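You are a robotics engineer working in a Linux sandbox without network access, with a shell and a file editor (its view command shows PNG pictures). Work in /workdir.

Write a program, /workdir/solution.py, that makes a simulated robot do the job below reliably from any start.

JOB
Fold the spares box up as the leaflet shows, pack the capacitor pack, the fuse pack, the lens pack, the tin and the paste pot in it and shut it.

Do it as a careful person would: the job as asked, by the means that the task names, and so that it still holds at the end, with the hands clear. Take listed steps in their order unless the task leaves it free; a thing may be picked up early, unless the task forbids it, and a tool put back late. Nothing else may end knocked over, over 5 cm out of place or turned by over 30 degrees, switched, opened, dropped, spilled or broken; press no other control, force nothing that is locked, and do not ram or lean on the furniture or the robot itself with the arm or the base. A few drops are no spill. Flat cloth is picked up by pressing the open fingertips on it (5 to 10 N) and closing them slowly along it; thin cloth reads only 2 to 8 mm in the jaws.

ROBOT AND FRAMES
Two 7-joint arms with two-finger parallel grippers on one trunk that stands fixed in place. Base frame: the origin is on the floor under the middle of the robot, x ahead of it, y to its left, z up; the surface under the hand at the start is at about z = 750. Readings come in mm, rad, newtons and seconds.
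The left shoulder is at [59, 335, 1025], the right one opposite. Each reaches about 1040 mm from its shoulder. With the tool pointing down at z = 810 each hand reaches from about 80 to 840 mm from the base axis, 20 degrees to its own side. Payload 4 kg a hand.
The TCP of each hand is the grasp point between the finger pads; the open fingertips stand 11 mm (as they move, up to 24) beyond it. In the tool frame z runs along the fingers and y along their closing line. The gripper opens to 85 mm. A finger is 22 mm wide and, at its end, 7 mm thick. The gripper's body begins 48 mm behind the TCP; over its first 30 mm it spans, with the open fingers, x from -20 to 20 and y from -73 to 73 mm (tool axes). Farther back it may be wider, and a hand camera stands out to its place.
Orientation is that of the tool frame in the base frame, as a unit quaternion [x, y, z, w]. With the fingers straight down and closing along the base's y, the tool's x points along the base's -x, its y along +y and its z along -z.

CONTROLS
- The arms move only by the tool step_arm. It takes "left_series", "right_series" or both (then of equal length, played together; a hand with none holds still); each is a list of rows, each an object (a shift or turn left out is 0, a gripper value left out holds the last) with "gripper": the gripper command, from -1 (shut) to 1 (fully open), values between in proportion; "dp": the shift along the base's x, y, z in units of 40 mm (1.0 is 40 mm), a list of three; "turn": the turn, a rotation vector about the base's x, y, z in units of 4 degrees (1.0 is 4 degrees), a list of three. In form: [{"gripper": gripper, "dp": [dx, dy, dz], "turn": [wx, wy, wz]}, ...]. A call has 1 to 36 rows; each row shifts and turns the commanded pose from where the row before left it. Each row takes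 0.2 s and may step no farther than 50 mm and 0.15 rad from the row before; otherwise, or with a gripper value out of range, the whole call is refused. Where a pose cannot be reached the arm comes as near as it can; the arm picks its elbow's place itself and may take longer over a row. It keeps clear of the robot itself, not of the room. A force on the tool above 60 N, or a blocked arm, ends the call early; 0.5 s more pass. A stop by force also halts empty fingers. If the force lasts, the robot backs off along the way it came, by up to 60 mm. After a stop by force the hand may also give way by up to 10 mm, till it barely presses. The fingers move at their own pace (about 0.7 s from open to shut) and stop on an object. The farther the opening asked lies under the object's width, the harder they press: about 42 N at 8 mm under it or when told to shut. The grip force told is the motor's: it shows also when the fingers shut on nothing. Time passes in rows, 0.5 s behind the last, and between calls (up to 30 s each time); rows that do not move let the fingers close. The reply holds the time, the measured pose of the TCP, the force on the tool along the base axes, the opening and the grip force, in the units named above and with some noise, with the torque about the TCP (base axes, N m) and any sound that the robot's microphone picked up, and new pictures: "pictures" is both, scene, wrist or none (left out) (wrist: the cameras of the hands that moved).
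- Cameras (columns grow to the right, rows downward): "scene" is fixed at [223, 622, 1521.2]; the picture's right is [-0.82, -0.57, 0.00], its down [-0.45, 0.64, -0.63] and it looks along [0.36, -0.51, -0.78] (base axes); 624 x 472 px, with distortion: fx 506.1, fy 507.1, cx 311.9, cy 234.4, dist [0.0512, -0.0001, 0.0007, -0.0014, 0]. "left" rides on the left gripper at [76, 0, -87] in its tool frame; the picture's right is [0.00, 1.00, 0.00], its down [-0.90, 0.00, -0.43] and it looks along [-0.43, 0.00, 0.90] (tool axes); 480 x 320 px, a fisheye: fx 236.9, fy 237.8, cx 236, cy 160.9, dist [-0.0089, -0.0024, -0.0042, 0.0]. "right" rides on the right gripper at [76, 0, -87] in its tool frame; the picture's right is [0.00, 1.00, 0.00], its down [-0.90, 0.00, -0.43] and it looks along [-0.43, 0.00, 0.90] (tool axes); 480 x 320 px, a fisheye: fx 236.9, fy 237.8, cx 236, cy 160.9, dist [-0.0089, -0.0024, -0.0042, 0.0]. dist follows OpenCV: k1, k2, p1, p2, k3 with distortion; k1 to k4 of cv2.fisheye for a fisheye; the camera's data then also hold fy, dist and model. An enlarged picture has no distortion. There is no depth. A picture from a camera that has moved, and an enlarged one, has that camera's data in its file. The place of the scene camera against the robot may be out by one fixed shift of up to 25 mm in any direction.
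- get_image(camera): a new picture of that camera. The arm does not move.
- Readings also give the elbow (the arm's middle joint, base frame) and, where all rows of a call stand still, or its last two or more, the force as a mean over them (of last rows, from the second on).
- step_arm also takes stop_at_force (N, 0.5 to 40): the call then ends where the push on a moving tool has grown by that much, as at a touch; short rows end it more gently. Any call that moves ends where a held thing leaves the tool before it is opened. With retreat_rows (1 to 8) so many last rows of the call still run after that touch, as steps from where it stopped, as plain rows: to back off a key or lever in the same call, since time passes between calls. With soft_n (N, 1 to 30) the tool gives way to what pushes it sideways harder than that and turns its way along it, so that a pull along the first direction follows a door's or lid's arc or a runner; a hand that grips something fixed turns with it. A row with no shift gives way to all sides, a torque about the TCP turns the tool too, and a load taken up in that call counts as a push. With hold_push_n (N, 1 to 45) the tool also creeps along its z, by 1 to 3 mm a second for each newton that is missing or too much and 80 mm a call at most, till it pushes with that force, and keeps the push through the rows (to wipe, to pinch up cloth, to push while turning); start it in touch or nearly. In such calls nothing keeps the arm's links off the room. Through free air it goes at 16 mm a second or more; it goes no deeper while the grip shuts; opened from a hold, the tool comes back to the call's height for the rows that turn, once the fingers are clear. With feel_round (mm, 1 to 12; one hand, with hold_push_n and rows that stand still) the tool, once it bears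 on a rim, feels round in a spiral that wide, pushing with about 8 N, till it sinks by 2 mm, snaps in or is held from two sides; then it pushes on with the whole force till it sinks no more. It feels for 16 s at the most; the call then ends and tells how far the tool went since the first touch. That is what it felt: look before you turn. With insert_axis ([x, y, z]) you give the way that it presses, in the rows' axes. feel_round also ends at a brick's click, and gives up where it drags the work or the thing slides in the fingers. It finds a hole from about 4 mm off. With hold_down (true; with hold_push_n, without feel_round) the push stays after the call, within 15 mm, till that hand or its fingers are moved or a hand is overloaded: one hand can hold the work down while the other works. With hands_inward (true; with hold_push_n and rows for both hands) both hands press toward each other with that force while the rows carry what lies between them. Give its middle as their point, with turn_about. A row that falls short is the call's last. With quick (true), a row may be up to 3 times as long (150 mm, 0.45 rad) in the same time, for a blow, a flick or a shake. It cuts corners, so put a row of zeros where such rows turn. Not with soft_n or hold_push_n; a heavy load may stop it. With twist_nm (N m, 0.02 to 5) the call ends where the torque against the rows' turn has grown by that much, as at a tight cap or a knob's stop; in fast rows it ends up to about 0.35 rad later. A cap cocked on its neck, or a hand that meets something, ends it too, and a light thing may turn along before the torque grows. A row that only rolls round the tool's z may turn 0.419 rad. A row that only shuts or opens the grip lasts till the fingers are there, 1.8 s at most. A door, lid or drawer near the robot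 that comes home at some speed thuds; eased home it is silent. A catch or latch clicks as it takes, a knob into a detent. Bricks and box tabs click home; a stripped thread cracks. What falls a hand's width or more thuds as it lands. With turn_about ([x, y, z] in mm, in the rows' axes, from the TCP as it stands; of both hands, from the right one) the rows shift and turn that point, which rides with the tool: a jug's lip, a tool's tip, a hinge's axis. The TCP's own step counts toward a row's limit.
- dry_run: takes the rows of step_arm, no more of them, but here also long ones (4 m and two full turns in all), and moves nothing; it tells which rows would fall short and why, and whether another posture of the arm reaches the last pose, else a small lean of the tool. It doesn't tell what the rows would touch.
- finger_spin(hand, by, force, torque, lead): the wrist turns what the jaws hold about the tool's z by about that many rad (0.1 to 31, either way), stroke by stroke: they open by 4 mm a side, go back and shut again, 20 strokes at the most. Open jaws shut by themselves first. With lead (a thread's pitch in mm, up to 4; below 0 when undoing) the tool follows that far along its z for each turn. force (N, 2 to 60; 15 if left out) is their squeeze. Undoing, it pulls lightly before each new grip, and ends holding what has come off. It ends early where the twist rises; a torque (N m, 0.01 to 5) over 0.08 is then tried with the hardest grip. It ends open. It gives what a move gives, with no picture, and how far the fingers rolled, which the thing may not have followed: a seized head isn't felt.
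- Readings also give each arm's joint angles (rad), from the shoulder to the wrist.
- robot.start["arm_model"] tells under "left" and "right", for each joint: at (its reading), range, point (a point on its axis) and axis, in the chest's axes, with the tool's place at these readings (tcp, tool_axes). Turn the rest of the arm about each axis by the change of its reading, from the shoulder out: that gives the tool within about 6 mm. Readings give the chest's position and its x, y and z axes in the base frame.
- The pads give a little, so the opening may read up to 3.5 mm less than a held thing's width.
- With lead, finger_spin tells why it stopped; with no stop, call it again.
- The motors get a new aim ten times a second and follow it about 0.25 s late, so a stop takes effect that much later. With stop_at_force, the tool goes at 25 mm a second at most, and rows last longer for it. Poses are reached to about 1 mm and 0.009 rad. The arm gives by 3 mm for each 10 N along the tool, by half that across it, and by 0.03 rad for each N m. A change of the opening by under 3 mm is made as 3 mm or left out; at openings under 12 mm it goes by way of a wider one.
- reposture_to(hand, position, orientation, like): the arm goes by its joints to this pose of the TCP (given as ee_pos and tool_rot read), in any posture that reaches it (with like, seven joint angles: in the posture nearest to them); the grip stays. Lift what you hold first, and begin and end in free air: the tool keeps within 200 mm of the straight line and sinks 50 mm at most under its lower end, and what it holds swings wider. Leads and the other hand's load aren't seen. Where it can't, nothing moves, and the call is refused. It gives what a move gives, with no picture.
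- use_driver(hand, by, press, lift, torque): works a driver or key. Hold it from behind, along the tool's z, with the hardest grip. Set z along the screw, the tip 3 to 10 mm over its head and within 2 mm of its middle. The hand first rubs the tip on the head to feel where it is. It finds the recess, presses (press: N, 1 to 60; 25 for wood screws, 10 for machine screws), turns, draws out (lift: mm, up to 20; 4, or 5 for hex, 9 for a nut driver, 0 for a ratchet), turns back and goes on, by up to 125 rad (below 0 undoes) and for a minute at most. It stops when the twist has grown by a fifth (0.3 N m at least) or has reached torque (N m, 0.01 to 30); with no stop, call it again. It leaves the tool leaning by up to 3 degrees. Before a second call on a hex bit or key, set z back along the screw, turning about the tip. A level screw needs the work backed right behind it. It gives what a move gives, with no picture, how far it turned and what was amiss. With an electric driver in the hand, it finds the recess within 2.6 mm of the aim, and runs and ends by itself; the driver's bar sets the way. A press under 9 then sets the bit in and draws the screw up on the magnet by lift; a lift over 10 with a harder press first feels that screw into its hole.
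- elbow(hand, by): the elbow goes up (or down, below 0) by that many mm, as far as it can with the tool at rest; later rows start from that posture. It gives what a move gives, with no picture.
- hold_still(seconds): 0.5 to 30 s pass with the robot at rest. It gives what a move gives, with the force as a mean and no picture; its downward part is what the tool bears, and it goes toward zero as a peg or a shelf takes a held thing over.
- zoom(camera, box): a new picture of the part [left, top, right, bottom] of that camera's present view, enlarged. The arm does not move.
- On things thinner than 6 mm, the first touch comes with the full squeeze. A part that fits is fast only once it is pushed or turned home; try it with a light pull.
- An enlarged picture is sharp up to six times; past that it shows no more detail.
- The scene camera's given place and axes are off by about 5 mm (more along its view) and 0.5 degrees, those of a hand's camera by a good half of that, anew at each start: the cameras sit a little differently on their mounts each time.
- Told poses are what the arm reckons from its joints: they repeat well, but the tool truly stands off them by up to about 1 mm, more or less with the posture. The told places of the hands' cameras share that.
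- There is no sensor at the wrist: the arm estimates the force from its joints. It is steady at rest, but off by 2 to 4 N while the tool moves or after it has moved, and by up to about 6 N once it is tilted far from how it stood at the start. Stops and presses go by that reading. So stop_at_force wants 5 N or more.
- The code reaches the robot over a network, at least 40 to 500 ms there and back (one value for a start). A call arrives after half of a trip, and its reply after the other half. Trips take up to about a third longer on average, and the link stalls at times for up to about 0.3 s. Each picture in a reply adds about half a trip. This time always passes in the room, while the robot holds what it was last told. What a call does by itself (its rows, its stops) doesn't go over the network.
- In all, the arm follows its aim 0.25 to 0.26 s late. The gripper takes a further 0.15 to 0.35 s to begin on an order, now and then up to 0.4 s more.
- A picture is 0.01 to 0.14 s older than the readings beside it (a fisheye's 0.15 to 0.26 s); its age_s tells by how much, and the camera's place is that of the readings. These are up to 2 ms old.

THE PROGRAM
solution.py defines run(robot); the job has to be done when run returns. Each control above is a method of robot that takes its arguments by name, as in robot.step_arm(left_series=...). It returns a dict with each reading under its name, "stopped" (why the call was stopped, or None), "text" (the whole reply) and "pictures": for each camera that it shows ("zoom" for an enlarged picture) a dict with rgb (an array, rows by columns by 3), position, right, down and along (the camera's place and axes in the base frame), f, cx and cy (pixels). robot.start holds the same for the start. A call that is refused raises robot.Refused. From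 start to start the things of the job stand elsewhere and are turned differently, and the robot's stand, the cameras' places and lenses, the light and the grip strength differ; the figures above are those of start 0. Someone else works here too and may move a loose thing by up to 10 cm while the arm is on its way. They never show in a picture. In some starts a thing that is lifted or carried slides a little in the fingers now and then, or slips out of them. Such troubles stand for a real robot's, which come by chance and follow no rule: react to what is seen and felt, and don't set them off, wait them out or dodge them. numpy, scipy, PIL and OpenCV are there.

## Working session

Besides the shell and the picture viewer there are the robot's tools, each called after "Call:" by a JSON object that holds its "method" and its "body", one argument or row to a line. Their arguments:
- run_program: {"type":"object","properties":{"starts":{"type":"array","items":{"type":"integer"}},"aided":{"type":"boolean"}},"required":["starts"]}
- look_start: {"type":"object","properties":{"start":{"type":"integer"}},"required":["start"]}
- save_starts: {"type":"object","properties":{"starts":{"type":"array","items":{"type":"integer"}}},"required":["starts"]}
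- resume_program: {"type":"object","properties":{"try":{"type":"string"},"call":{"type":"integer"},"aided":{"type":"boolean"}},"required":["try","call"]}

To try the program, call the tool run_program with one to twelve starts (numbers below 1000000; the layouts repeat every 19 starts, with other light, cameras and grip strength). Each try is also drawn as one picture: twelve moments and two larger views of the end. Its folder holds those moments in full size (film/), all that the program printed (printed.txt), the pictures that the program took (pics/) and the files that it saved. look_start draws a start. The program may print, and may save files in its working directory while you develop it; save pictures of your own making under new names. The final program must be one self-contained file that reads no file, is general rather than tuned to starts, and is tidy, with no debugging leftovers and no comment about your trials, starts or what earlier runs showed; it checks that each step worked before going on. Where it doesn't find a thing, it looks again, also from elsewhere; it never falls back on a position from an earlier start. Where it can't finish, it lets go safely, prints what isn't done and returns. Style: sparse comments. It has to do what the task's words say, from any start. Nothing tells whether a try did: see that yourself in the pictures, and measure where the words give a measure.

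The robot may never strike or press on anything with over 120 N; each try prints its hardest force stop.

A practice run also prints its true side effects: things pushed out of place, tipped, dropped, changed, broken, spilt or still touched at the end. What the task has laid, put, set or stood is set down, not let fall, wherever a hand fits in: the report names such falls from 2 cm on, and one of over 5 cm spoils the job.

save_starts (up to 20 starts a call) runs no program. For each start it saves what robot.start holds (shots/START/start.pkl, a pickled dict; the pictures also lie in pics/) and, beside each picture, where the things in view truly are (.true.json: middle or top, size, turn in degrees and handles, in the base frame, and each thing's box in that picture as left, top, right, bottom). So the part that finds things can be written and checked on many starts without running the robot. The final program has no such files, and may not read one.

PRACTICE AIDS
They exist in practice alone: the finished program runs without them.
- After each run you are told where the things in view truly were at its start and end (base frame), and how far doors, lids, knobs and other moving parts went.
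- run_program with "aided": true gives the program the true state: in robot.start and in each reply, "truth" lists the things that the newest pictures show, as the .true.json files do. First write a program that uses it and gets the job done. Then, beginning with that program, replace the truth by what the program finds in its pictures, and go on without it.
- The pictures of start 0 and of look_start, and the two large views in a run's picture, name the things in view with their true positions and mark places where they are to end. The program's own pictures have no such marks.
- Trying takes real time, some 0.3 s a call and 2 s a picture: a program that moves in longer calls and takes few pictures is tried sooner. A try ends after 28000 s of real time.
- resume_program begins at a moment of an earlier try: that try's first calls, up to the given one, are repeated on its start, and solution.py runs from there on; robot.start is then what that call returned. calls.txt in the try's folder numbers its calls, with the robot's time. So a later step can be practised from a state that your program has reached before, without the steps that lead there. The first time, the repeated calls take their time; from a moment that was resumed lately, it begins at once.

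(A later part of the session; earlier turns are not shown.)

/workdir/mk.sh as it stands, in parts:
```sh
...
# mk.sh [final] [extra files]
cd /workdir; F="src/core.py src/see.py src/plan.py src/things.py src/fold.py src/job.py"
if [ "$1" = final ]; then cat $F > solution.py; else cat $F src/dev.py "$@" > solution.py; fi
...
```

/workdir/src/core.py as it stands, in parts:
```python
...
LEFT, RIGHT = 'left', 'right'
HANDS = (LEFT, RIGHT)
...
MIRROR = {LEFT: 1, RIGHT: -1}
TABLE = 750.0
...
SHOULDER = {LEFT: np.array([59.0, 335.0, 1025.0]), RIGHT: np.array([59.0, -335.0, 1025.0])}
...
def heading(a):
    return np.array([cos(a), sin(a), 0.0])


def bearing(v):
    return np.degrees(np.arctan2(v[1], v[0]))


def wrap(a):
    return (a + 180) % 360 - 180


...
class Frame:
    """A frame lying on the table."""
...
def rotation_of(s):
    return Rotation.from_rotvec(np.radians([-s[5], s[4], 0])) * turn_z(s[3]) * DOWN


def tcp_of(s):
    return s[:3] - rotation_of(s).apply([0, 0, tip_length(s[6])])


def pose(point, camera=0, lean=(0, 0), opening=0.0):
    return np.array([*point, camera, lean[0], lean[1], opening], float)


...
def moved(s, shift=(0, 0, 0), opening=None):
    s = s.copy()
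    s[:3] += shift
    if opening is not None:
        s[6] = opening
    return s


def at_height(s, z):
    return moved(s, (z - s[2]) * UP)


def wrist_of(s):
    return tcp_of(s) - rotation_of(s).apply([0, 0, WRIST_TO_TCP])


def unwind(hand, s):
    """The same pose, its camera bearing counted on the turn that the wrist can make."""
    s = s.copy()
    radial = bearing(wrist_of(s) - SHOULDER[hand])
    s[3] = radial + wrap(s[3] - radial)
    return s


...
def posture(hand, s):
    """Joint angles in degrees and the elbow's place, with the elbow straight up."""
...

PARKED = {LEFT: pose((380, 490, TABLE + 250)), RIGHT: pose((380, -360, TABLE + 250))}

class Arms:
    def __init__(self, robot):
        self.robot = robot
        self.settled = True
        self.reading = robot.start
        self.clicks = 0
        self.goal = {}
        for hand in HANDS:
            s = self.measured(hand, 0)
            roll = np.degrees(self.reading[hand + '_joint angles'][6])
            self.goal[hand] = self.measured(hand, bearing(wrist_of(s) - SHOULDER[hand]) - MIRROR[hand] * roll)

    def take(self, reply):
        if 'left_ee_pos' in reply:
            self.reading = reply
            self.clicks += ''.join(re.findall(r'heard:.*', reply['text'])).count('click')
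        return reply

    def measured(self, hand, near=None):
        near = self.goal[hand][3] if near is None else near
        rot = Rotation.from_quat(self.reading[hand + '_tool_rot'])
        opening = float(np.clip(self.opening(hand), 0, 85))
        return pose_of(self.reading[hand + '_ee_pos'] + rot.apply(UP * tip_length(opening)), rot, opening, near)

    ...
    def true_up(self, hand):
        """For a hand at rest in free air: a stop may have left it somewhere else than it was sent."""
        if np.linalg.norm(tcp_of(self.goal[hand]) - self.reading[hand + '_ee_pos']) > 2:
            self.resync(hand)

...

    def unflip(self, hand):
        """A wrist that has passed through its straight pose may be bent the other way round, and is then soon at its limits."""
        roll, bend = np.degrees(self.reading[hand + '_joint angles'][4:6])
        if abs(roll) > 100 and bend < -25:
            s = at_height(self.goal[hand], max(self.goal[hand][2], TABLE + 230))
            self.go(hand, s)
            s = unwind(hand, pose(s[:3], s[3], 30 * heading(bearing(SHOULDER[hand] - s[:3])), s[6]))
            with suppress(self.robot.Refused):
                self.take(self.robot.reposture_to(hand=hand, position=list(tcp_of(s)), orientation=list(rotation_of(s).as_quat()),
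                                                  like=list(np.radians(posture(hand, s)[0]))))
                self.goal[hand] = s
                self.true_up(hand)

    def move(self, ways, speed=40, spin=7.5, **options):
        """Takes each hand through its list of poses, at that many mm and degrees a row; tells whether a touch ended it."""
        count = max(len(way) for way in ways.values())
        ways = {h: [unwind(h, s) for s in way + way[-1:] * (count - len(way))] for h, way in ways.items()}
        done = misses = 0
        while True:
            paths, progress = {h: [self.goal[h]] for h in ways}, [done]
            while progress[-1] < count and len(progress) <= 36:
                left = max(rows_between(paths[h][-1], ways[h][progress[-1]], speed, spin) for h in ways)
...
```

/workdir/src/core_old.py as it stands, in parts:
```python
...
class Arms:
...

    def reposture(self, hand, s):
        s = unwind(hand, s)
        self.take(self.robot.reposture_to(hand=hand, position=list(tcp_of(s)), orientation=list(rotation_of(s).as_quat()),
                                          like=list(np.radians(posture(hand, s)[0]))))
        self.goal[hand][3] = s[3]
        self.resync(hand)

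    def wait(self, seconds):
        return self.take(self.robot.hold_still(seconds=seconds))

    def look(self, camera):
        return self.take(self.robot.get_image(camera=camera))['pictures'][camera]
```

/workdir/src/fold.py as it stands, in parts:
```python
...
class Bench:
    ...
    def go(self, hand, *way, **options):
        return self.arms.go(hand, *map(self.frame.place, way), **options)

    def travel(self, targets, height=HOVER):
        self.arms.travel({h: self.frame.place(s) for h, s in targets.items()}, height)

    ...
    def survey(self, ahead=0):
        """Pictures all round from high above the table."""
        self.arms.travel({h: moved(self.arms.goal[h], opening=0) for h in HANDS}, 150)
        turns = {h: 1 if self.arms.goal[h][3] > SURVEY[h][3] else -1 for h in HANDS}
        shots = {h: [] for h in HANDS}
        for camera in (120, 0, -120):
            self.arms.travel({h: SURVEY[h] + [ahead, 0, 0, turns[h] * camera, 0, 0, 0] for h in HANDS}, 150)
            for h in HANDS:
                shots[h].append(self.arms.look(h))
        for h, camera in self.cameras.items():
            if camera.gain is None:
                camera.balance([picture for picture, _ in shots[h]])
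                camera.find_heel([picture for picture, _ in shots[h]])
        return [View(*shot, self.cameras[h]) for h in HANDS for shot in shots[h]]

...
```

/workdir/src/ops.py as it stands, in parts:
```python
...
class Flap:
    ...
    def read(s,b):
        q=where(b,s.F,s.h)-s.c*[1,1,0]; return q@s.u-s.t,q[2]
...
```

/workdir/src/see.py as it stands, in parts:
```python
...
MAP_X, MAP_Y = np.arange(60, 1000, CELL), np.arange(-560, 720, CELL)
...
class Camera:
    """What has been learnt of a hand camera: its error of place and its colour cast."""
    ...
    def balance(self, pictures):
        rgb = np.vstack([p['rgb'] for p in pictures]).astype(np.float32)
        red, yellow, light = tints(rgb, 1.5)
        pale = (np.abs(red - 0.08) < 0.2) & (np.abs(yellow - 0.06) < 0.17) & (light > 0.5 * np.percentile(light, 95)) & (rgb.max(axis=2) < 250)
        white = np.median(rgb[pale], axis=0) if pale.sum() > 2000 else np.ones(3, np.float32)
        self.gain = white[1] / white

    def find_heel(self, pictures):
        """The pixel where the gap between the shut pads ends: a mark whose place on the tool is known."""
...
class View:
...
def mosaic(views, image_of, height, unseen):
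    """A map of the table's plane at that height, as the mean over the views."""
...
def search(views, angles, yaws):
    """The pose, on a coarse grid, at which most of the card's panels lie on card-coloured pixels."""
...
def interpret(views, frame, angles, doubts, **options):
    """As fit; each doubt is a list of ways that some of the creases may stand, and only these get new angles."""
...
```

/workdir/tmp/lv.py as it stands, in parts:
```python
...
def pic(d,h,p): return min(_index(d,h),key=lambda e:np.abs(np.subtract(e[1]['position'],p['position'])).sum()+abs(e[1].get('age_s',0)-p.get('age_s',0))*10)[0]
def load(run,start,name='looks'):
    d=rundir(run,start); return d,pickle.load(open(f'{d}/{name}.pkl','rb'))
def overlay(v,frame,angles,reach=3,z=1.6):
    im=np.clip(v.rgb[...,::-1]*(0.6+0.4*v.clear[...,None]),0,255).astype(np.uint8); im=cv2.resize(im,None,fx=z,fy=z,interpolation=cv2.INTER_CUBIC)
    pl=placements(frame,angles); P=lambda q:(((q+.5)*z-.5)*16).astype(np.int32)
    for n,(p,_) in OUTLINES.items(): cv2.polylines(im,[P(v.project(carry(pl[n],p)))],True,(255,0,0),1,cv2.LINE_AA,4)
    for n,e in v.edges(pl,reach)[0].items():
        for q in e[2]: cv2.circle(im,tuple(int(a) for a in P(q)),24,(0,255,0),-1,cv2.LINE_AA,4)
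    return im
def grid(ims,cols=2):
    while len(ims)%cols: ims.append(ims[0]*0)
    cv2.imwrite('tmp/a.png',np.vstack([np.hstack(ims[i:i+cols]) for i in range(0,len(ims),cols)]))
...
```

```bash
cd /workdir; python3 - <<'E'
import pickle,glob,numpy as np
np.set_printoptions(precision=0,suppress=True,linewidth=200)
exec(open('src/core.py').read())
class R: pass
for f in sorted(glob.glob('shots/*/start.pkl'),key=lambda f:int(f.split('/')[1])):
    s=pickle.load(open(f,'rb')); r=R(); r.start=s; A=Arms(r)
    for h in HANDS:
        j=np.degrees(s[h+'_joint angles']); g=A.goal[h]; rel=g[3]-bearing(wrist_of(g)-SHOULDER[h])
        if abs(j[0])>55 or j[1]<10 or abs(j[2])>82 or abs(rel)>178 or abs(j[4])>45: print(f.split('/')[1],h,g[:3],'rel %.0f'%rel,j,np.array(s[h+'_elbow']))
E
sed -n 1,140p src/see.py
```

```text
16 right [ 532. -332. 1001.] rel 180 [-37.  39. -67.  81.  36.  83. 150.] [ 264. -493. 1355.]
18 right [ 436. -375. 1070.] rel -174 [  52.   22.   84.   91.  -22.   86. -147.] [ 170. -210. 1413.]
111 right [ 430. -333. 1059.] rel -180 [  61.   23.   88.   95.  -23.   85. -151.] [ 152. -187. 1410.]
116 right [ 408. -359. 1075.] rel 184 [112. -37.  75.  95.  36.  95. 142.] [ 163. -554. 1366.]
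301 right [ 539. -328.  983.] rel 179 [-32.  36. -57.  82.  30.  78. 154.] [ 264. -467. 1366.]
302 right [ 455. -298. 1065.] rel 175 [-45.  32. -84.  86.  32.  90. 143.] [ 208. -494. 1383.]
303 right [ 450. -306. 1055.] rel 176 [-47.  34. -87.  89.  34.  89. 141.] [ 210. -509. 1375.]
318 right [ 444. -313. 1067.] rel 177 [-49.  33. -87.  88.  33.  91. 143.] [ 198. -508. 1381.]
332 right [ 451. -303. 1067.] rel 176 [-47.  33. -85.  86.  32.  90. 143.] [ 205. -498. 1383.]
337 right [ 456. -296. 1071.] rel 174 [-44.  32. -82.  85.  31.  90. 143.] [ 206. -488. 1387.]


# ---------------------------------------------------------------- the blank, in its own frame: x along the front, y toward the lid

BASE_X, BASE_Y, WALL, THICK = 101.5, 71.5, 45.0, 3.0
LID_END, TUCK = 249.5, 37.0


def strip(y0, y1, half0, half1):
    return [(-half0, y0), (half0, y0), (half1, y1), (-half1, y1)]


INNER_EDGE = [(96, -165), (74, -165), (73, -168), (40, -168), (39, -165)]
# name: parent, a point of the crease, the bearing from the crease into the panel, outline
PANELS = {
    'base': ('table', (0, 71.5), -90, strip(-BASE_Y, BASE_Y, BASE_X, BASE_X)),
    'front wall': ('base', (0, -71.5), -90, strip(-71.5, -116.5, 102.5, 102.5)),
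    'wall top': ('front wall', (0, -116.5), -90, strip(-116.5, -123.3, 98, 98)),
    'inner wall': ('wall top', (0, -123.3), -90, [(98.5, -123.3), *INNER_EDGE, *[(-x, y) for x, y in INNER_EDGE[::-1]], (-98.5, -123.3)]),
    'back wall': ('base', (0, 71.5), 90, strip(71.5, 116.5, 101.5, 101.5)),
    'lid': ('back wall', (0, 116.5), 90, strip(116.5, LID_END, 97, 97)),
    'flap': ('lid', (0, LID_END), 90, strip(LID_END, LID_END + TUCK, 92, 80.5)),
}
for _side in (-1, 1):
    for _name, _parent, _crease, _out, _outline in (
            ('side', 'base', (101.5, 0), 90 - 90 * _side, [(101.5, -68.5), (146.5, -68.5), (146.5, 68.5), (101.5, 68.5)]),
            ('front ear', ('side', _side), (124, -68), -90, [(104.5, -68), (144.5, -68), (144.5, -106), (135, -126), (104.5, -126)]),
            ('back ear', ('side', _side), (124, 68), 90, [(104.5, 68), (144.5, 68), (144.5, 102), (135, 121.5), (104.5, 121.5)]),
            ('wing', 'lid', (97, 214), 90 - 90 * _side,
             [(97, 123), (105, 124), (115, 133), (125, 148), (133.5, 163), (133.5, 229), (97, 245)])):
        PANELS[_name, _side] = (_parent, (_side * _crease[0], _crease[1]), _out, [(_side * x, y) for x, y in _outline])


def along_outline(outline, step=9):
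    """Points along an outline, and the direction of the outline at each."""
    corners = np.array([(*p, THICK / 2) for p in outline])
    points, directions = [], []
    for a, b in zip(corners, np.roll(corners, -1, axis=0)):
        length = np.linalg.norm(b - a)
        count = int(np.ceil(length / step))
        points += [a + (b - a) * (i + 0.5) / count for i in range(count)]
        directions += [(b - a) / length] * count
    return np.array(points), np.array(directions)


OUTLINES = {name: along_outline(panel[3]) for name, panel in PANELS.items()}


def placements(frame, angles):
    """For each panel, the matrix and offset that take its flat points into the room."""
    placed = {'table': (frame.axes, frame.origin)}
    for name, (parent, crease, out, _) in PANELS.items():
        axes, origin = placed[parent]
        hinge = np.array([*crease, THICK / 2])
        fold = cv2.Rodrigues(heading(out - 90) * np.radians(angles.get(name, 0)))[0]
        placed[name] = (axes @ fold, origin + axes @ (hinge - fold @ hinge))
    return placed


def carry(placement, points):
    return points @ placement[0].T + placement[1]


# ---------------------------------------------------------------- pictures

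MOUNT = np.array([76.3, 0, -86])
PAD_HEEL = np.array([11, 0, -36.6])
MAT, CELL = 410.0, 5.0
MAP_X, MAP_Y = np.arange(60, 1000, CELL), np.arange(-560, 720, CELL)


def sample(image, pixels):
    flat = pixels.reshape(-1, 2).astype(np.float32)
    padded = np.resize(flat, (len(flat) // 256 + 1, 256, 2))
    values = cv2.remap(image, padded, None, cv2.INTER_LINEAR)
    return values.reshape(-1, *image.shape[2:])[:len(flat)].reshape(*pixels.shape[:-1], *image.shape[2:])


def ramp(value, zero, one):
    return np.clip((value - zero) / (one - zero), 0, 1)


def tints(rgb, blur):
    """How much redder than green, how much greener than blue, and how bright each pixel is."""
    level = np.log(cv2.GaussianBlur(rgb, (0, 0), blur) + 3)
    return level[..., 0] - level[..., 1], level[..., 1] - level[..., 2], np.exp(level[..., 1])


class Camera:
    """What has been learnt of a hand camera: its error of place and its colour cast."""

    def __init__(self, hand):
        self.hand = hand
        self.error = np.zeros(6)
        self.gain = self.heel = None

    def balance(self, pictures):
        rgb = np.vstack([p['rgb'] for p in pictures]).astype(np.float32)
        red, yellow, light = tints(rgb, 1.5)
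        pale = (np.abs(red - 0.08) < 0.2) & (np.abs(yellow - 0.06) < 0.17) & (light > 0.5 * np.percentile(light, 95)) & (rgb.max(axis=2) < 250)
        white = np.median(rgb[pale], axis=0) if pale.sum() > 2000 else np.ones(3, np.float32)
        self.gain = white[1] / white

    def find_heel(self, pictures):
        """The pixel where the gap between the shut pads ends: a mark whose place on the tool is known."""
        light = np.log(np.mean([p['rgb'] for p in pictures], axis=(0, 3)) + 10).astype(np.float32)
        pads = np.zeros((21, 33), np.float32)
        pads[:14, 3:30], pads[:14, 15:18] = 1, [0.6, 0, 0.6]
        left, top = int(pictures[0]['cx']) - 50, int(pictures[0]['cy']) + 25
        match = cv2.matchTemplate(light[top:top + 80, left:left + 100], cv2.GaussianBlur(pads, (0, 0), 0.8), cv2.TM_CCOEFF_NORMED)
        _, score, _, corner = cv2.minMaxLoc(cv2.resize(match, None, fx=8, fy=8, interpolation=cv2.INTER_CUBIC))
        self.heel = (np.array(corner) - 3.5) / 8 + [left + 16, top + 13.5] if score > 0.6 else None


class View:
    def __init__(self, picture, poses, camera):
        self.camera = camera
        hand = poses[camera.hand]
        self.position = tcp_of(hand) + rotation_of(hand).apply(MOUNT)
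        self.axes = np.array([picture[key] for key in ('right', 'down', 'along')], float)
        self.focus = np.array([picture['f'], picture['fy']])
        self.centre = np.array([picture['cx'], picture['cy']])
        self.lens = [*picture['dist'][3::-1], 1]
        self.rgb = picture['rgb'].astype(np.float32) * camera.gain
        self.red, self.yellow, self.light = tints(self.rgb, 1.0)
        self.card = (ramp(self.yellow - 0.7 * self.red, 0.04, 0.11) * ramp(self.red, 0.03, 0.08) * ramp(self.red, 0.45, 0.35)
                     * ramp(self.yellow, 0.95, 0.75) * ramp(self.light, 20, 35))
        self.clear = self.unhidden(poses)
        lit = self.light[(self.card > 0.5) & (self.clear > 0)]
        self.trust = self.clear * ramp(self.light / (np.percentile(lit, 70) if len(lit) else 1), 0.3, 0.45)
        self.heel = hand[:3] + rotation_of(hand).apply(PAD_HEEL)

    def project(self, points, error=None):
        error = self.camera.error if error is None else error
        d = ((points - self.position) @ self.axes.T - error[:3]) @ cv2.Rodrigues(np.radians(error[3:]))[0]
        off = np.hypot(d[..., 0], d[..., 1]) + 1e-9
        angle = np.arctan2(off, d[..., 2])
        angle = np.where(angle < 1.3, angle * np.polyval(self.lens, angle ** 2), angle)
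        return self.centre + self.focus * d[..., :2] * (angle / off)[..., None]
```

```bash
cd /workdir; sed -n 140,320p src/see.py; cat tmp/lv.py
```

```text
    def unhidden(self, poses):
        mask = np.zeros(self.light.shape, np.uint8)
        cv2.circle(mask, tuple(int(c) for c in self.centre), int(0.97 * self.focus[0]), 1, -1)
        mask[:2], mask[-2:], mask[:, :2], mask[:, -2:] = 0, 0, 0, 0
        for hand in HANDS:
            centres, radii = balls(hand, poses[hand])
            for pixel, distance, radius in zip(self.project(centres), np.linalg.norm(centres - self.position, axis=1), radii):
                if distance > 1.8 * radius:
                    cv2.circle(mask, (int(pixel[0]), int(pixel[1])), int(1.1 * self.focus[0] * np.arcsin(radius / distance)), 0, -1)
        return mask.astype(np.float32)

    def shadow(self, placed):
        """The pixels that the card covers when its panels lie as placed."""
        mask = np.zeros(self.light.shape, np.uint8)
        for name, (points, _) in OUTLINES.items():
            for face in (-THICK / 2, THICK / 2):
                cv2.fillPoly(mask, [(self.project(carry(placed[name], points + face * UP)) * 16).astype(np.int32)], 1, shift=4)
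        return mask.astype(np.float32)

    def edges(self, placed, reach):
        """Points of the card's silhouette, each with its normal and the pixel where that edge is seen."""
        shadow, found, expected = self.shadow(placed), {}, 0
        steps = np.arange(-reach - 3, reach + 3.1, 0.5)
        for name, (points, directions) in OUTLINES.items():
            at = self.project(carry(placed[name], points))
            normal = (self.project(carry(placed[name], points + directions)) - at) @ [[0, 1], [-1, 0]]
            normal /= np.linalg.norm(normal, axis=1, keepdims=True) + 1e-9
            normal *= np.sign(np.sum(normal * (at - at.mean(axis=0)), axis=1, keepdims=True))
            top = np.sum((self.project(carry(placed[name], points + THICK / 2 * UP)) - at) * normal, axis=1)
            points = points + np.where(top > 0, 0.5, -0.2)[:, None] * THICK * UP
            at = self.project(carry(placed[name], points))
            line = at[:, None] + steps[:, None] * normal[:, None]
            covered = sample(shadow, line)
            keep = ((covered[:, steps >= 3].max(axis=1) < 0.5) & (covered[:, np.abs(steps + 2.5) < 1].min(axis=1) > 0.5)
                    & (sample(self.clear, line).min(axis=1) > 0.99))
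            if not keep.any():
                continue
            expected += keep.sum()
            card, colour = sample(self.card, line[keep]), sample(self.rgb, line[keep])
            drop = card[:, :-12] - card[:, 12:]
            slope = np.linalg.norm(colour[:, 7:-5] - colour[:, 5:-7], axis=2)
            peak = np.argmax(slope * (drop > 0.5), axis=1)
            near = np.abs(np.arange(slope.shape[1]) - peak[:, None]) <= 3
            weight = near * slope ** 2 + 1e-9
            offset = weight @ steps[6:-6] / weight.sum(axis=1)
            seen = drop[np.arange(len(peak)), peak] > 0.5
            if seen.any():
                found[name] = (points[keep][seen], normal[keep][seen], (at[keep] + offset[:, None] * normal[keep])[seen])
        return found, expected


def mosaic(views, image_of, height, unseen):
    """A map of the table's plane at that height, as the mean over the views."""
    grid = np.stack([*np.meshgrid(MAP_X, MAP_Y, indexing='ij'), np.full((len(MAP_X), len(MAP_Y)), TABLE + height)], axis=-1)
    total, weight = 1e-3 * unseen, 1e-3
    for view in views:
        pixels = view.project(grid)
        steep = ((view.position[2] - TABLE) / np.linalg.norm(grid - view.position, axis=2)) ** 4 * sample(view.clear, pixels)
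        total, weight = total + steep * sample(image_of(view).astype(np.float32), pixels), weight + steep
    return total / weight


def search(views, angles, yaws):
    """The pose, on a coarse grid, at which most of the card's panels lie on card-coloured pixels."""
    placed = placements(WORLD, angles)
    points = np.vstack([carry(placed[name], p[::3] + 0.08 * (p.mean(axis=0) - p[::3])) for name, (p, _) in OUTLINES.items()])
    heights = np.round((points[:, 2] - TABLE) / 14) * 14
    layers = {h: np.pad(cv2.blur(mosaic(views, lambda v: v.card, h, 0.6), (2, 2)), 70).astype(np.float32) for h in set(heights)}
    best = (-1, None)
    for yaw in yaws:
        cells = np.round(turn_z(yaw).apply(points)[:, :2] / CELL).astype(int) + 70
        score = sum(layers[h][i:i + len(MAP_X), j:j + len(MAP_Y)] for h, (i, j) in zip(heights, cells)) / len(points)
        i, j = np.unravel_index(score.argmax(), score.shape)
        if score[i, j] > best[0]:
            best = (score[i, j], Frame(MAP_X[i], MAP_Y[j], yaw))
    return best[1]


def fit(views, frame, angles, cameras=(), reaches=(12, 6, 3), drift=8):
    """Fits the pose, the folded creases and the cameras' errors to the silhouettes.

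    Returns the pose, the angles and the share of the silhouette that was found where it then belongs."""
    start = np.concatenate([frame.origin[:2], [frame.yaw], list(angles.values()), *[c.error for c in cameras]])
    doubt = np.concatenate([[drift, drift, drift / 3], [4] * len(angles), [3, 3, 6, 0.3, 0.3, 0.3] * len(cameras)])

    def unpack(x):
        errors = dict(zip(cameras, x[3 + len(angles):].reshape(-1, 6)))
        return Frame(*x[:3]), dict(zip(angles, x[3:])), errors

    def misses(x):
        frame, angles, errors = unpack(x)
        placed, parts = placements(frame, angles), [np.zeros(0)]
        for view, (found, _) in zip(views, edges):
            if found:
                points = np.vstack([carry(placed[name], edge[0]) for name, edge in found.items()])
                normals, pixels = (np.vstack([edge[k] for edge in found.values()]) for k in (1, 2))
                parts.append(np.sum((view.project(points, errors.get(view.camera)) - pixels) * normals, axis=1))
        return np.concatenate(parts)

    def strains(x):
        errors = unpack(x)[2]
        heels = [(np.mean([v.project(v.heel, errors[c]) for v in views if v.camera is c], axis=0) - c.heel) / 0.2
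                 for c in cameras if c.heel is not None]
        return np.concatenate([(x - start) / doubt, *heels])

    def linearised(function, x):
        value = function(x)
        return value, np.array([(function(x + step) - value) / 0.05 for step in 0.05 * np.eye(len(x))])

    x = start.copy()
    for reach in reaches:
        edges = [view.edges(placements(*unpack(x)[:2]), reach) for view in views]
        for _ in range(3):
            (miss, slopes), (strain, springs) = linearised(misses, x), linearised(strains, x)
            weighted = slopes / (1 + (miss / (0.3 * reach)) ** 2)
            x = x - np.linalg.solve(weighted @ slopes.T + springs @ springs.T, weighted @ miss + springs @ strain)
        for camera, error in unpack(x)[2].items():
            camera.error = error
    return *unpack(x)[:2], np.sum(np.abs(misses(x)) < 2) / max(40, sum(count for _, count in edges))


def likeliest(views, frame, angles, choices):
    """The angles, as expected or changed by one of the choices, at which the card best covers what is card-coloured."""
    def cover(choice):
        placed = placements(frame, {**angles, **choice})
        surprise = sum(abs(angle - angles.get(name, 0)) for name, angle in choice.items())
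        return sum(np.sum((v.card - 0.5) * v.trust * v.shadow(placed)) for v in views) - 2 * surprise

    return {**angles, **max([{}, *choices], key=cover)}


def interpret(views, frame, angles, doubts, **options):
    """As fit; each doubt is a list of ways that some of the creases may stand, and only these get new angles."""
    if doubts:
        frame = fit(views, frame, angles, **options)[0]
    for choices in doubts:
        angles = likeliest(views, frame, angles, choices)
    frame, fitted, share = fit(views, frame, angles, **options)
    return frame, {**angles, **{name: fitted.get(name, 0) for choices in doubts for name in choices[0]}}, share


def sweep(name, low, high):
    return [{name: angle} for angle in range(low, high + 1, 7)]


def on_table(view):
    pale = (np.abs(view.red) < 0.12) & (np.abs(view.yellow) < 0.16) & (view.clear > 0)
    return pale & (view.light / np.percentile(view.light[pale], 80) + view.yellow > 0.6) if pale.any() else pale


def on_mat(view):
    return (np.abs(view.red - 0.22) < 0.11) & (np.abs(view.yellow - 0.14) < 0.13) & (view.card < 0.3) & (view.light > 25)


def cells_of(points):
    return (np.clip(np.round((points[..., 0] - MAP_X[0]) / CELL), 0, len(MAP_X) - 1).astype(int),
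            np.clip(np.round((points[..., 1] - MAP_Y[0]) / CELL), 0, len(MAP_Y) - 1).astype(int))


class Room:
    """Maps of the distance to the nearest thing on the table (gap), and to that or to the table's near edge (free).

    The leaflet stands behind the mat and is as pale as the table, so nothing beyond the mat's far edge counts as free."""

    def __init__(self, views, frame, angles):
        def distance(blocked):
            return CELL * (cv2.distanceTransform(1 - blocked, cv2.DIST_L2, 5) - cv2.distanceTransform(blocked, cv2.DIST_L2, 5))

        mat = mosaic(views, on_mat, 0, 0)
        blank = mosaic(views, lambda v: cv2.dilate(v.shadow(placements(frame, angles)), np.ones((9, 9))), 0, 0)
        blocked = cv2.medianBlur(np.uint8((mat + mosaic(views, on_table, 0, 0) < 0.5) & (blank < 0.5)), 3)
        blocked = cv2.morphologyEx(blocked, cv2.MORPH_OPEN, np.ones((3, 3)))
        blocked = cv2.morphologyEx(blocked, cv2.MORPH_CLOSE, cv2.getStructuringElement(cv2.MORPH_ELLIPSE, (15, 15)))  # labels are pale too
        rows = np.flatnonzero(cv2.morphologyEx(np.uint8(mat > 0.7), cv2.MORPH_OPEN, np.ones((4, 4))).sum(axis=1) > 5)
        self.far = MAP_X[rows[-1]] if len(rows) else MAP_X[-1]
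        blocked[MAP_X > self.far + 30] = 1
        self.free = distance(blocked)
        blocked[MAP_X < self.far - MAT] = 0
        self.gap = distance(blocked)
import os,sys,pickle,glob; os.makedirs('/workdir/tmp/m',exist_ok=True); os.chdir('/workdir')
for _f in ('core','see','plan','things'): exec(open(f'src/{_f}.py').read())
np.set_printoptions(precision=1,suppress=True,linewidth=200)
def rundir(run,start): return glob.glob('runs/%03d_start%d'%(run,start))[0]
def views_of(d,L):
    C={}
    for h,v in L['cams'].items(): C[h]=Camera(h); vars(C[h]).update(v)
    return [View({**p,'rgb':cv2.imread(pic(d,h,p))[...,::-1]},poses,C[h]) for h,c,p,poses in L['shots']]
import json,functools
@functools.cache
def _index(d,h): return [(f[:-4]+'png',json.load(open(f))) for f in sorted(glob.glob(f'{d}/pics/*_{h}.json'))]
def pic(d,h,p): return min(_index(d,h),key=lambda e:np.abs(np.subtract(e[1]['position'],p['position'])).sum()+abs(e[1].get('age_s',0)-p.get('age_s',0))*10)[0]
def load(run,start,name='looks'):
    d=rundir(run,start); return d,pickle.load(open(f'{d}/{name}.pkl','rb'))
def overlay(v,frame,angles,reach=3,z=1.6):
    im=np.clip(v.rgb[...,::-1]*(0.6+0.4*v.clear[...,None]),0,255).astype(np.uint8); im=cv2.resize(im,None,fx=z,fy=z,interpolation=cv2.INTER_CUBIC)
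    pl=placements(frame,angles); P=lambda q:(((q+.5)*z-.5)*16).astype(np.int32)
    for n,(p,_) in OUTLINES.items(): cv2.polylines(im,[P(v.project(carry(pl[n],p)))],True,(255,0,0),1,cv2.LINE_AA,4)
    for n,e in v.edges(pl,reach)[0].items():
        for q in e[2]: cv2.circle(im,tuple(int(a) for a in P(q)),24,(0,255,0),-1,cv2.LINE_AA,4)
    return im
def grid(ims,cols=2):
    while len(ims)%cols: ims.append(ims[0]*0)
    cv2.imwrite('tmp/a.png',np.vstack([np.hstack(ims[i:i+cols]) for i in range(0,len(ims),cols)]))
if __name__=='__main__':
    ims=[]
    for a in sys.argv[1:]:
        run,start,i,*k=a.split(':'); d,D=load(int(run),int(start)); L=D[int(i)]
        for v in views_of(d,L)[:2]:
            if k and k[0]=='c': ims.append(cv2.resize(np.uint8(np.dstack([v.card*255]*3)),None,fx=1.6,fy=1.6))
            elif k and k[0]=='r': ims.append(cv2.resize(np.uint8(v.rgb[...,::-1].clip(0,255)),None,fx=1.6,fy=1.6,interpolation=cv2.INTER_CUBIC))
            else: f,an=L['true' if k and k[0]=='t' else 'post']; ims.append(overlay(v,Frame(*f),an))
    grid(ims)
```

```bash
cd /workdir; cat > tmp/sv.py <<'E'
import sys; sys.argv,args=sys.argv[:1],sys.argv[1:]
__name__='x'; exec(open('/workdir/tmp/lv.py').read())
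d,D=load(int(args[0]),int(args[1])); L=D[0]; k=int(args[2])
shots=L['shots'][6*k:6*k+6]; C={}
for h in HANDS:
    C[h]=Camera(h); ps=[{**p,'rgb':cv2.imread(pic(d,h,p))[...,::-1]} for hh,c,p,poses in L['shots'][:6] if hh==h]
    C[h].balance(ps); C[h].find_heel(ps); print(h,C[h].gain,C[h].heel)
V=[View({**p,'rgb':cv2.imread(pic(d,h,p))[...,::-1]},poses,C[h]) for h,c,p,poses in shots]
F=search(V,{},range(-180,180,4)); print(F.origin,F.yaw,L['true'][0])
F2,a,q=interpret(V,F,{},[],cameras=list(C.values())); print(F2.origin,F2.yaw,q,[c.error for c in C.values()])
m=mosaic(V,lambda v:v.card,0,0.6); m=np.uint8(np.dstack([m*255]*3))
ims=[overlay(v,F2,{},z=1.0) for v in V]
mm=cv2.resize(m[::-1,::-1],(480,320)); ims+=[mm]
grid(ims,3)
E
python3 tmp/sv.py 51 111 0
```

```text
left [0.9 1.  1.1] [237.3 229.6]
right [0.9 1.  1.1] [235.3 224.8]
[605.  40. 750.] 92.0 (np.float64(497.0), np.float64(24.8), -90.0)
[614.2  24.7 750. ] 89.11940710449537 0.4320809248554913 [array([-2. , -0.5,  1.6, -0. ,  0.5, -0.8]), array([ 1.4,  1.9,  1.1,  0.2, -0.5,  1.2])]
```

View /workdir/tmp/a.png

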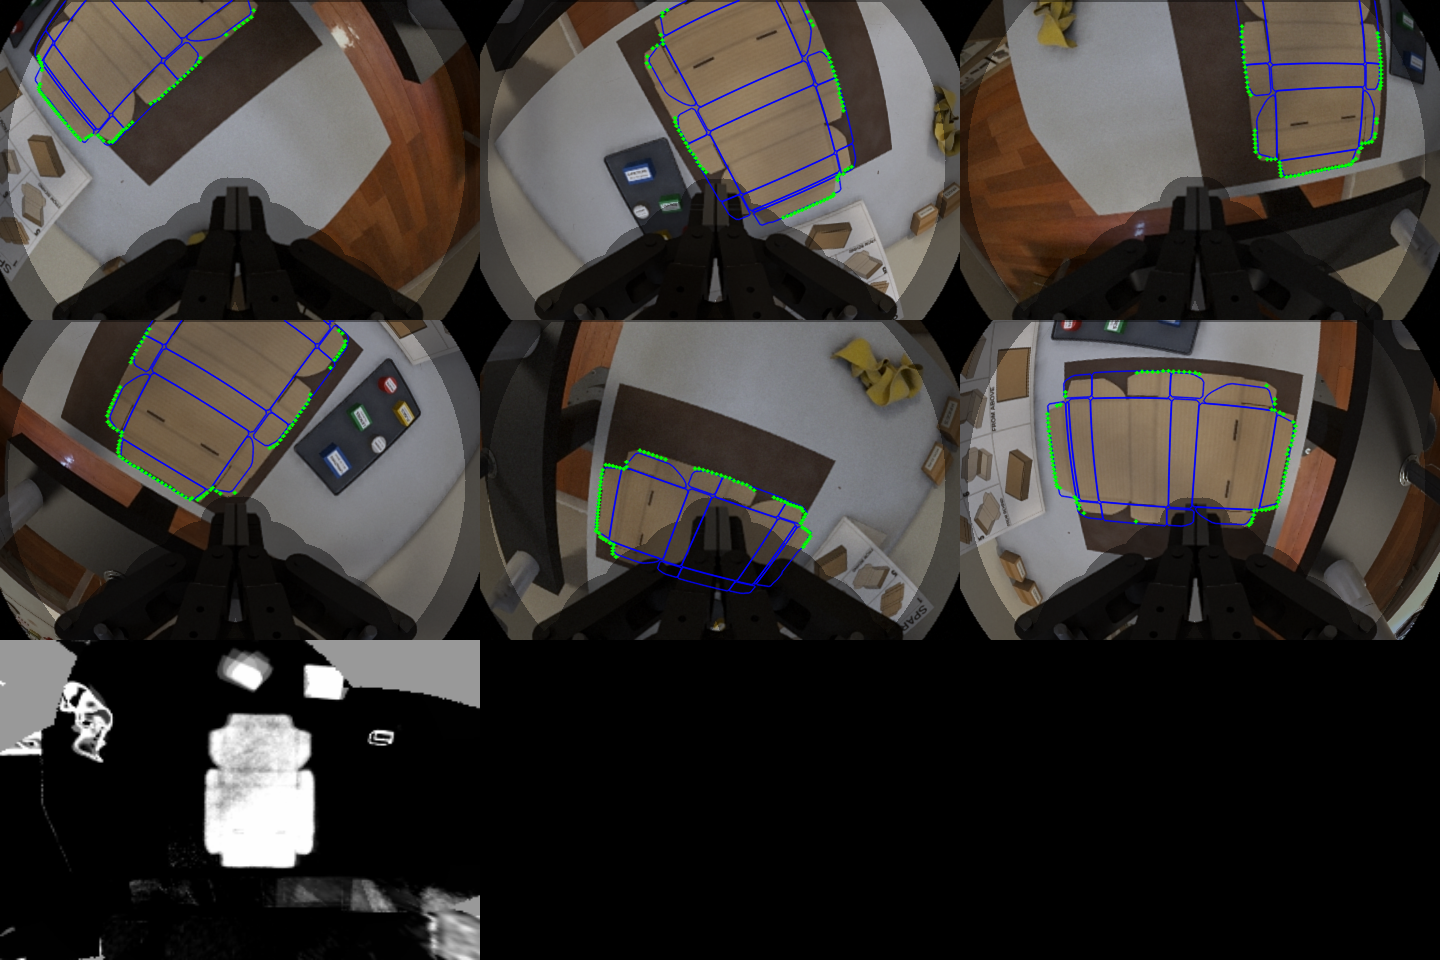

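```bash
cd /workdir; python3 - <<'E'
import re
def sub(f,a,b):
    s=open(f).read(); assert s.count(a)==1,(f,a,s.count(a)); open(f,'w').write(s.replace(a,b))
sub('src/see.py','''    """The pose, on a coarse grid, at which most of the card's panels lie on card-coloured pixels."""''',
'''    """Of the poses at which the card's panels lie on card-coloured pixels, the one whose silhouette fits best."""''')
sub('src/see.py','''    best = (-1, None)
    for yaw in yaws:
''','''    found = []
    for yaw in yaws:
''')
sub('src/see.py','''        if score[i, j] > best[0]:
            best = (score[i, j], Frame(MAP_X[i], MAP_Y[j], yaw))
    return best[1]
''','''        found.append((score[i, j], MAP_X[i], MAP_Y[j], yaw))
    likely = [Frame(*max(found[first:first + 16])[1:]) for first in range(0, len(found), 16)]
    return max(likely, key=lambda frame: fit(views, frame, angles)[2])
''')
sub('src/core.py','''def unwind(hand, s):
    """The same pose, its camera bearing counted on the turn that the wrist can make."""
    s = s.copy()
    radial = bearing(wrist_of(s) - SHOULDER[hand])
    s[3] = radial + wrap(s[3] - radial)
    return s
''','''def radial_of(hand, s):
    return bearing(wrist_of(s) - SHOULDER[hand])


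def unwind(hand, s):
    """The same pose, its camera bearing counted on the turn that the wrist can make."""
    radial = radial_of(hand, s)
    return pose(s[:3], radial + wrap(s[3] - radial), s[4:6], s[6])
''')
sub('src/core.py','''self.measured(hand, bearing(wrist_of(s) - SHOULDER[hand]) - MIRROR[hand] * roll)''','''self.measured(hand, radial_of(hand, s) - MIRROR[hand] * roll)''')
sub('src/core.py','''PARKED = {LEFT: pose((380, 490, TABLE + 250)), RIGHT: pose((380, -360, TABLE + 250))}''','''PARKED = {LEFT: pose((400, 490, TABLE + 250)), RIGHT: pose((440, -350, TABLE + 250))}''')
s=open('src/core.py').read()
a=s.index('    def unflip(self'); b=s.index('    def move(self')
s=s[:a]+'''    def reposture(self, hand, s):
        s = unwind(hand, s)
        with suppress(self.robot.Refused):
            self.take(self.robot.reposture_to(hand=hand, position=list(tcp_of(s)), orientation=list(rotation_of(s).as_quat()),
                                              like=list(np.radians(posture(hand, s)[0]))))
            self.goal[hand] = s
            self.true_up(hand)

    def unflip(self, hand):
        """A wrist that has passed through its straight pose may be bent the other way round, and is then soon at its limits."""
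        roll, bend = np.degrees(self.reading[hand + '_joint angles'][4:6])
        if abs(roll) > 100 and bend < -25:
            s = at_height(self.goal[hand], max(self.goal[hand][2], TABLE + 230))
            self.go(hand, s)
            self.reposture(hand, pose(s[:3], s[3], 30 * heading(bearing(SHOULDER[hand] - s[:3])), s[6]))

    def limber(self):
        """With the hands high up: takes shoulders and wrists away from their limits, and shuts the fingers."""
        ways = {}
        for hand in HANDS:
            swing, lift = np.degrees(self.reading[hand + '_joint angles'][:2])
            if abs(swing) > 85 or lift < -10:
                self.reposture(hand, moved(PARKED[hand], opening=self.goal[hand][6]))
            s = self.goal[hand]
            radial = radial_of(hand, s)
            ways[hand] = [pose(s[:3], np.clip(s[3], radial - 125, radial + 125))]
        self.move(ways)

'''+s[b:]
open('src/core.py','w').write(s)
sub('src/fold.py','''        self.arms.travel({h: moved(self.arms.goal[h], opening=0) for h in HANDS}, 150)
''','''        self.arms.limber()
''')
E
cat > tmp/sv2.py <<'E'
import sys,time; sys.argv,args=sys.argv[:1],sys.argv[1:]
__name__='x'; exec(open('/workdir/tmp/lv.py').read())
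for run in args:
  for d in sorted(glob.glob('runs/%03d_start*'%int(run))):
    D=pickle.load(open(d+'/looks.pkl','rb'))
    for n,L in enumerate(D):
      if len(L['shots'])<6 or not L['true'][0]: continue
      for k in range(len(L['shots'])//6):
        shots=L['shots'][6*k:6*k+6]; C={}
        for h in HANDS:
            C[h]=Camera(h); vars(C[h]).update(L['cams'][h])
            if n==0: C[h].error=np.zeros(6)
        V=[View({**p,'rgb':cv2.imread(pic(d,h,p))[...,::-1]},poses,C[h]) for h,c,p,poses in shots]
        qs=[]; _f=fit
        def fit(*a,**k): r=_f(*a,**k); qs.append(round(r[2],2)); return r
        t=time.time(); an=L['prior'][1]
        F=search(V,an,range(-180,180,4) if n==0 else L['prior'][0][2]+np.arange(-60,61,4)); fit=_f
        F2,a,q=interpret(V,F,an,L['doubts'],cameras=list(C.values()) if n==0 else [])
        T=L['true'][0]
        print(d[5:],n,k,sorted(map(float,qs))[::-1][:3],'q %.2f'%q,F2.origin[:2]-T[:2],'%.1f'%wrap(F2.yaw-T[2]),'%.1fs'%(time.time()-t))
E
python3 tmp/sv2.py 49 51 2>&1 | tr -s ' '
```

```text
049_start100 0 0 [0.68, 0.41, 0.18] q 0.94 [-0.3 -0.2] -0.0 2.8s
049_start101 0 0 [0.82, 0.43, 0.34] q 0.99 [-1.4 -1.1] 0.2 2.9s
049_start102 0 0 [0.95, 0.34, 0.25] q 0.99 [-2. -0.9] -0.1 2.1s
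049_start102 16 0 [0.94, 0.94] q 0.94 [-1. -1.] -0.2 1.9s
049_start103 0 0 [0.83, 0.4, 0.36] q 0.99 [-1.9 0.2] -0.1 2.8s
049_start104 0 0 [0.85, 0.4, 0.38] q 0.99 [-0.3 -0.6] 0.1 2.4s
049_start105 0 0 [0.89, 0.37, 0.29] q 0.95 [-1.2 0.3] 0.0 3.0s
049_start106 0 0 [0.75, 0.74, 0.38] q 0.99 [ 1.5 -0.9] -0.2 2.9s
049_start107 0 0 [0.85, 0.35, 0.24] q 0.95 [0.8 0.2] 0.1 3.2s
049_start108 0 0 [0.98, 0.37, 0.36] q 0.98 [-0. -1.] 0.1 3.1s
049_start109 0 0 [0.61, 0.35, 0.33] q 0.99 [-1.1 -0.9] 0.4 3.3s
051_start110 0 0 [0.65, 0.33, 0.22] q 0.98 [-1.6 -0.9] -0.1 2.6s
051_start111 0 0 [0.97, 0.42, 0.29] q 0.96 [-2.2 0.6] 0.3 3.0s
051_start111 0 1 [0.95, 0.51, 0.26] q 0.94 [-3.9 1.2] 0.2 2.9s
051_start111 0 2 [0.97, 0.39, 0.29] q 0.99 [-1.6 0.1] 0.2 1.9s
051_start112 0 0 [0.8, 0.36, 0.21] q 0.99 [-1. -0.6] -0.0 1.6s
051_start113 0 0 [0.88, 0.39, 0.18] q 0.98 [-0.2 -1.1] 0.2 1.7s
051_start114 0 0 [0.9, 0.45, 0.24] q 0.98 [ 0.1 -0.9] 0.2 2.6s
051_start114 34 0 [0.89, 0.89] q 0.89 [-0.7 -0.3] -0.4 2.4s
051_start115 0 0 [0.81, 0.81, 0.35] q 0.99 [ 0.6 -1.5] 0.1 2.7s
051_start118 0 0 [0.96, 0.96, 0.42] q 0.99 [-0.5 -1.3] 0.1 2.5s
051_start118 17 0 [0.94, 0.94] q 0.94 [-0.2 -1.1] -0.1 1.7s
051_start121 0 0 [0.91, 0.38, 0.21] q 0.99 [-1.7 0.1] -0.2 2.9s
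051_start121 18 0 [0.96, 0.96] q 0.95 [-0.6 0.7] -0.2 2.3s
051_start121 20 0 [0.91, 0.91] q 0.90 [-0.8 0.2] 0.2 2.3s
051_start124 0 0 [0.78, 0.35, 0.28] q 0.94 [-2.5 -0.4] -0.0 2.9s
```

```bash
cd /workdir; sed -n '/^curl_front/,/^fold_ear\[-1, 1\]/p' runs/051_start121/out.txt | cut -c1-200; echo; sed -n '/^curl_front/,/^fold_ear\[-1, 1\]/p' runs/051_start118/out.txt | cut -c1-200
```

```text
curl_front s7 c119 t219 at [477.  91.] -19
   #13 c124 lr q0.82 mv [ 0.2 -1.5] -0.1 err [ 0.2 -1.5] 0.0  (0.3s)
   #14 c141 r q0.79,0.82 mv [1.9 1.9] -0.4 err [1.7 0.3] -0.3 fw 49/51 wt 57/56 iw 32/30 s- 91/92 fe- 88/88 s+ 91/92 fe+ 88/88 (0.3s)
lock_front s8 c141 t259 at [479.  91.] -20
   #15 c144 r q0.84 mv [-0.9  0.5] 0.1 err [0.8 0.9] -0.3  (0.2s)
   #16 c155 r q0.62,0.98 mv [ 0.9 -1.7] 0.4 err [ 1.3 -1. ] 0.2 fw 92/90 wt 80/70 iw 100/107 (0.4s)
seat_tabs s9 c155 t282 at [479.  90.] -19
   #17 c161 rl q0.85 mv [-1.4 -0.1] -0.2 err [-0.1 -1. ] 0.0 wt 80/70 iw 100/106 (0.2s)
  TROUBLE c182: the tabs did not click home
   #18 c199 lrl q0.96,0.95 mv [-0.5  1.5] 0.0 err [-0.8  0.5] -0.2 fw 88/89 wt 57/70 (1.8s)
seat_tabs s9 c199 t345 at [477.  92.] -19
   #19 c203 rl q0.92 mv [ 0.8 -1.1] 0.1 err [-0.1 -0.7] 0.1 wt 57/70 (0.2s)
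  TROUBLE c224: the tabs did not click home
  ELBOW c230 right 73->51
   #20 c243 lrl q0.91,0.90 mv [ -6.9 -30.5] -0.9 err [-0.8 -0.1] 0.2 fw 51/52 iw 42/63 (1.7s)
seat_tabs s9 c243 t413 at [461.  64.] -20
   #21 c249 lr q0.73 mv [ 1.3 -0.8] -0.1 err [ 0.7 -0.8] -0.1 iw 42/63 (0.3s)
  EASE -4 right at 2 of 3 lock_front 1174
   #22 c263 r q0.93,0.93 mv [ 1.2 -0. ] 0.2 err [ 1.2 -0.6] -0.0 fw 91/90 wt 80/76 iw 100/102 (0.2s)
   #23 c268 rl q0.92 mv [-1.6  0.1] -0.1 err [-0.3 -0.5] -0.2  (0.2s)
  note c270 t464: ['heard: click, click']
fold_ear[-1, 1] s10 c272 t466 at [462.  63.] -20

curl_front s7 c122 t222 at [467. 134.] -19
   #13 c127 lr q0.84 mv [-0.5 -0.5] 0.1 err [ 0.9 -1.4] 0.1  (0.2s)
   #14 c145 r q0.98,0.98 mv [0.6 0.3] 0.2 err [ 1.6 -1.2] 0.3 fw 51/51 wt 57/56 iw 32/29 s- 91/92 fe- 88/88 s+ 91/91 fe+ 88/88 (0.3s)
lock_front s8 c145 t260 at [467. 134.] -19
   #15 c148 r q0.98 mv [-0.4 -0.1] 0.1 err [ 1.2 -1.3] 0.3  (0.2s)
   #16 c159 r q0.96,0.95 mv [-0.2 -0.3] -0.0 err [ 1.  -1.6] 0.3 iw 32/50 (0.3s)
  TROUBLE c159: the tabs are not in their slots
   #17 c177 lrl q0.94 mv [-0.7  0.5] -0.4 err [ 0.2 -1. ] -0.1 iw 32/50 (1.5s)
lock_front s8 c177 t313 at [466. 134.] -19
   #18 c182 lr q0.83 mv [1.  0.5] 0.3 err [ 1.3 -0.5] 0.2 iw 32/50 (0.2s)
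   #19 c196 r q0.97,0.92 mv [ 0.7 -0.4] 0.2 err [ 1.3 -1. ] 0.2 fw 90/90 wt 80/79 iw 100/100 (0.2s)
seat_tabs s9 c196 t350 at [468. 134.] -19
   #20 c202 rl q0.94 mv [-0.6 -0.1] -0.2 err [ 0.7 -1. ] -0.0  (0.2s)
  note c204 t363: ['heard: click, click']
fold_ear[-1, 1] s10 c206 t365 at [467. 134.] -19
```

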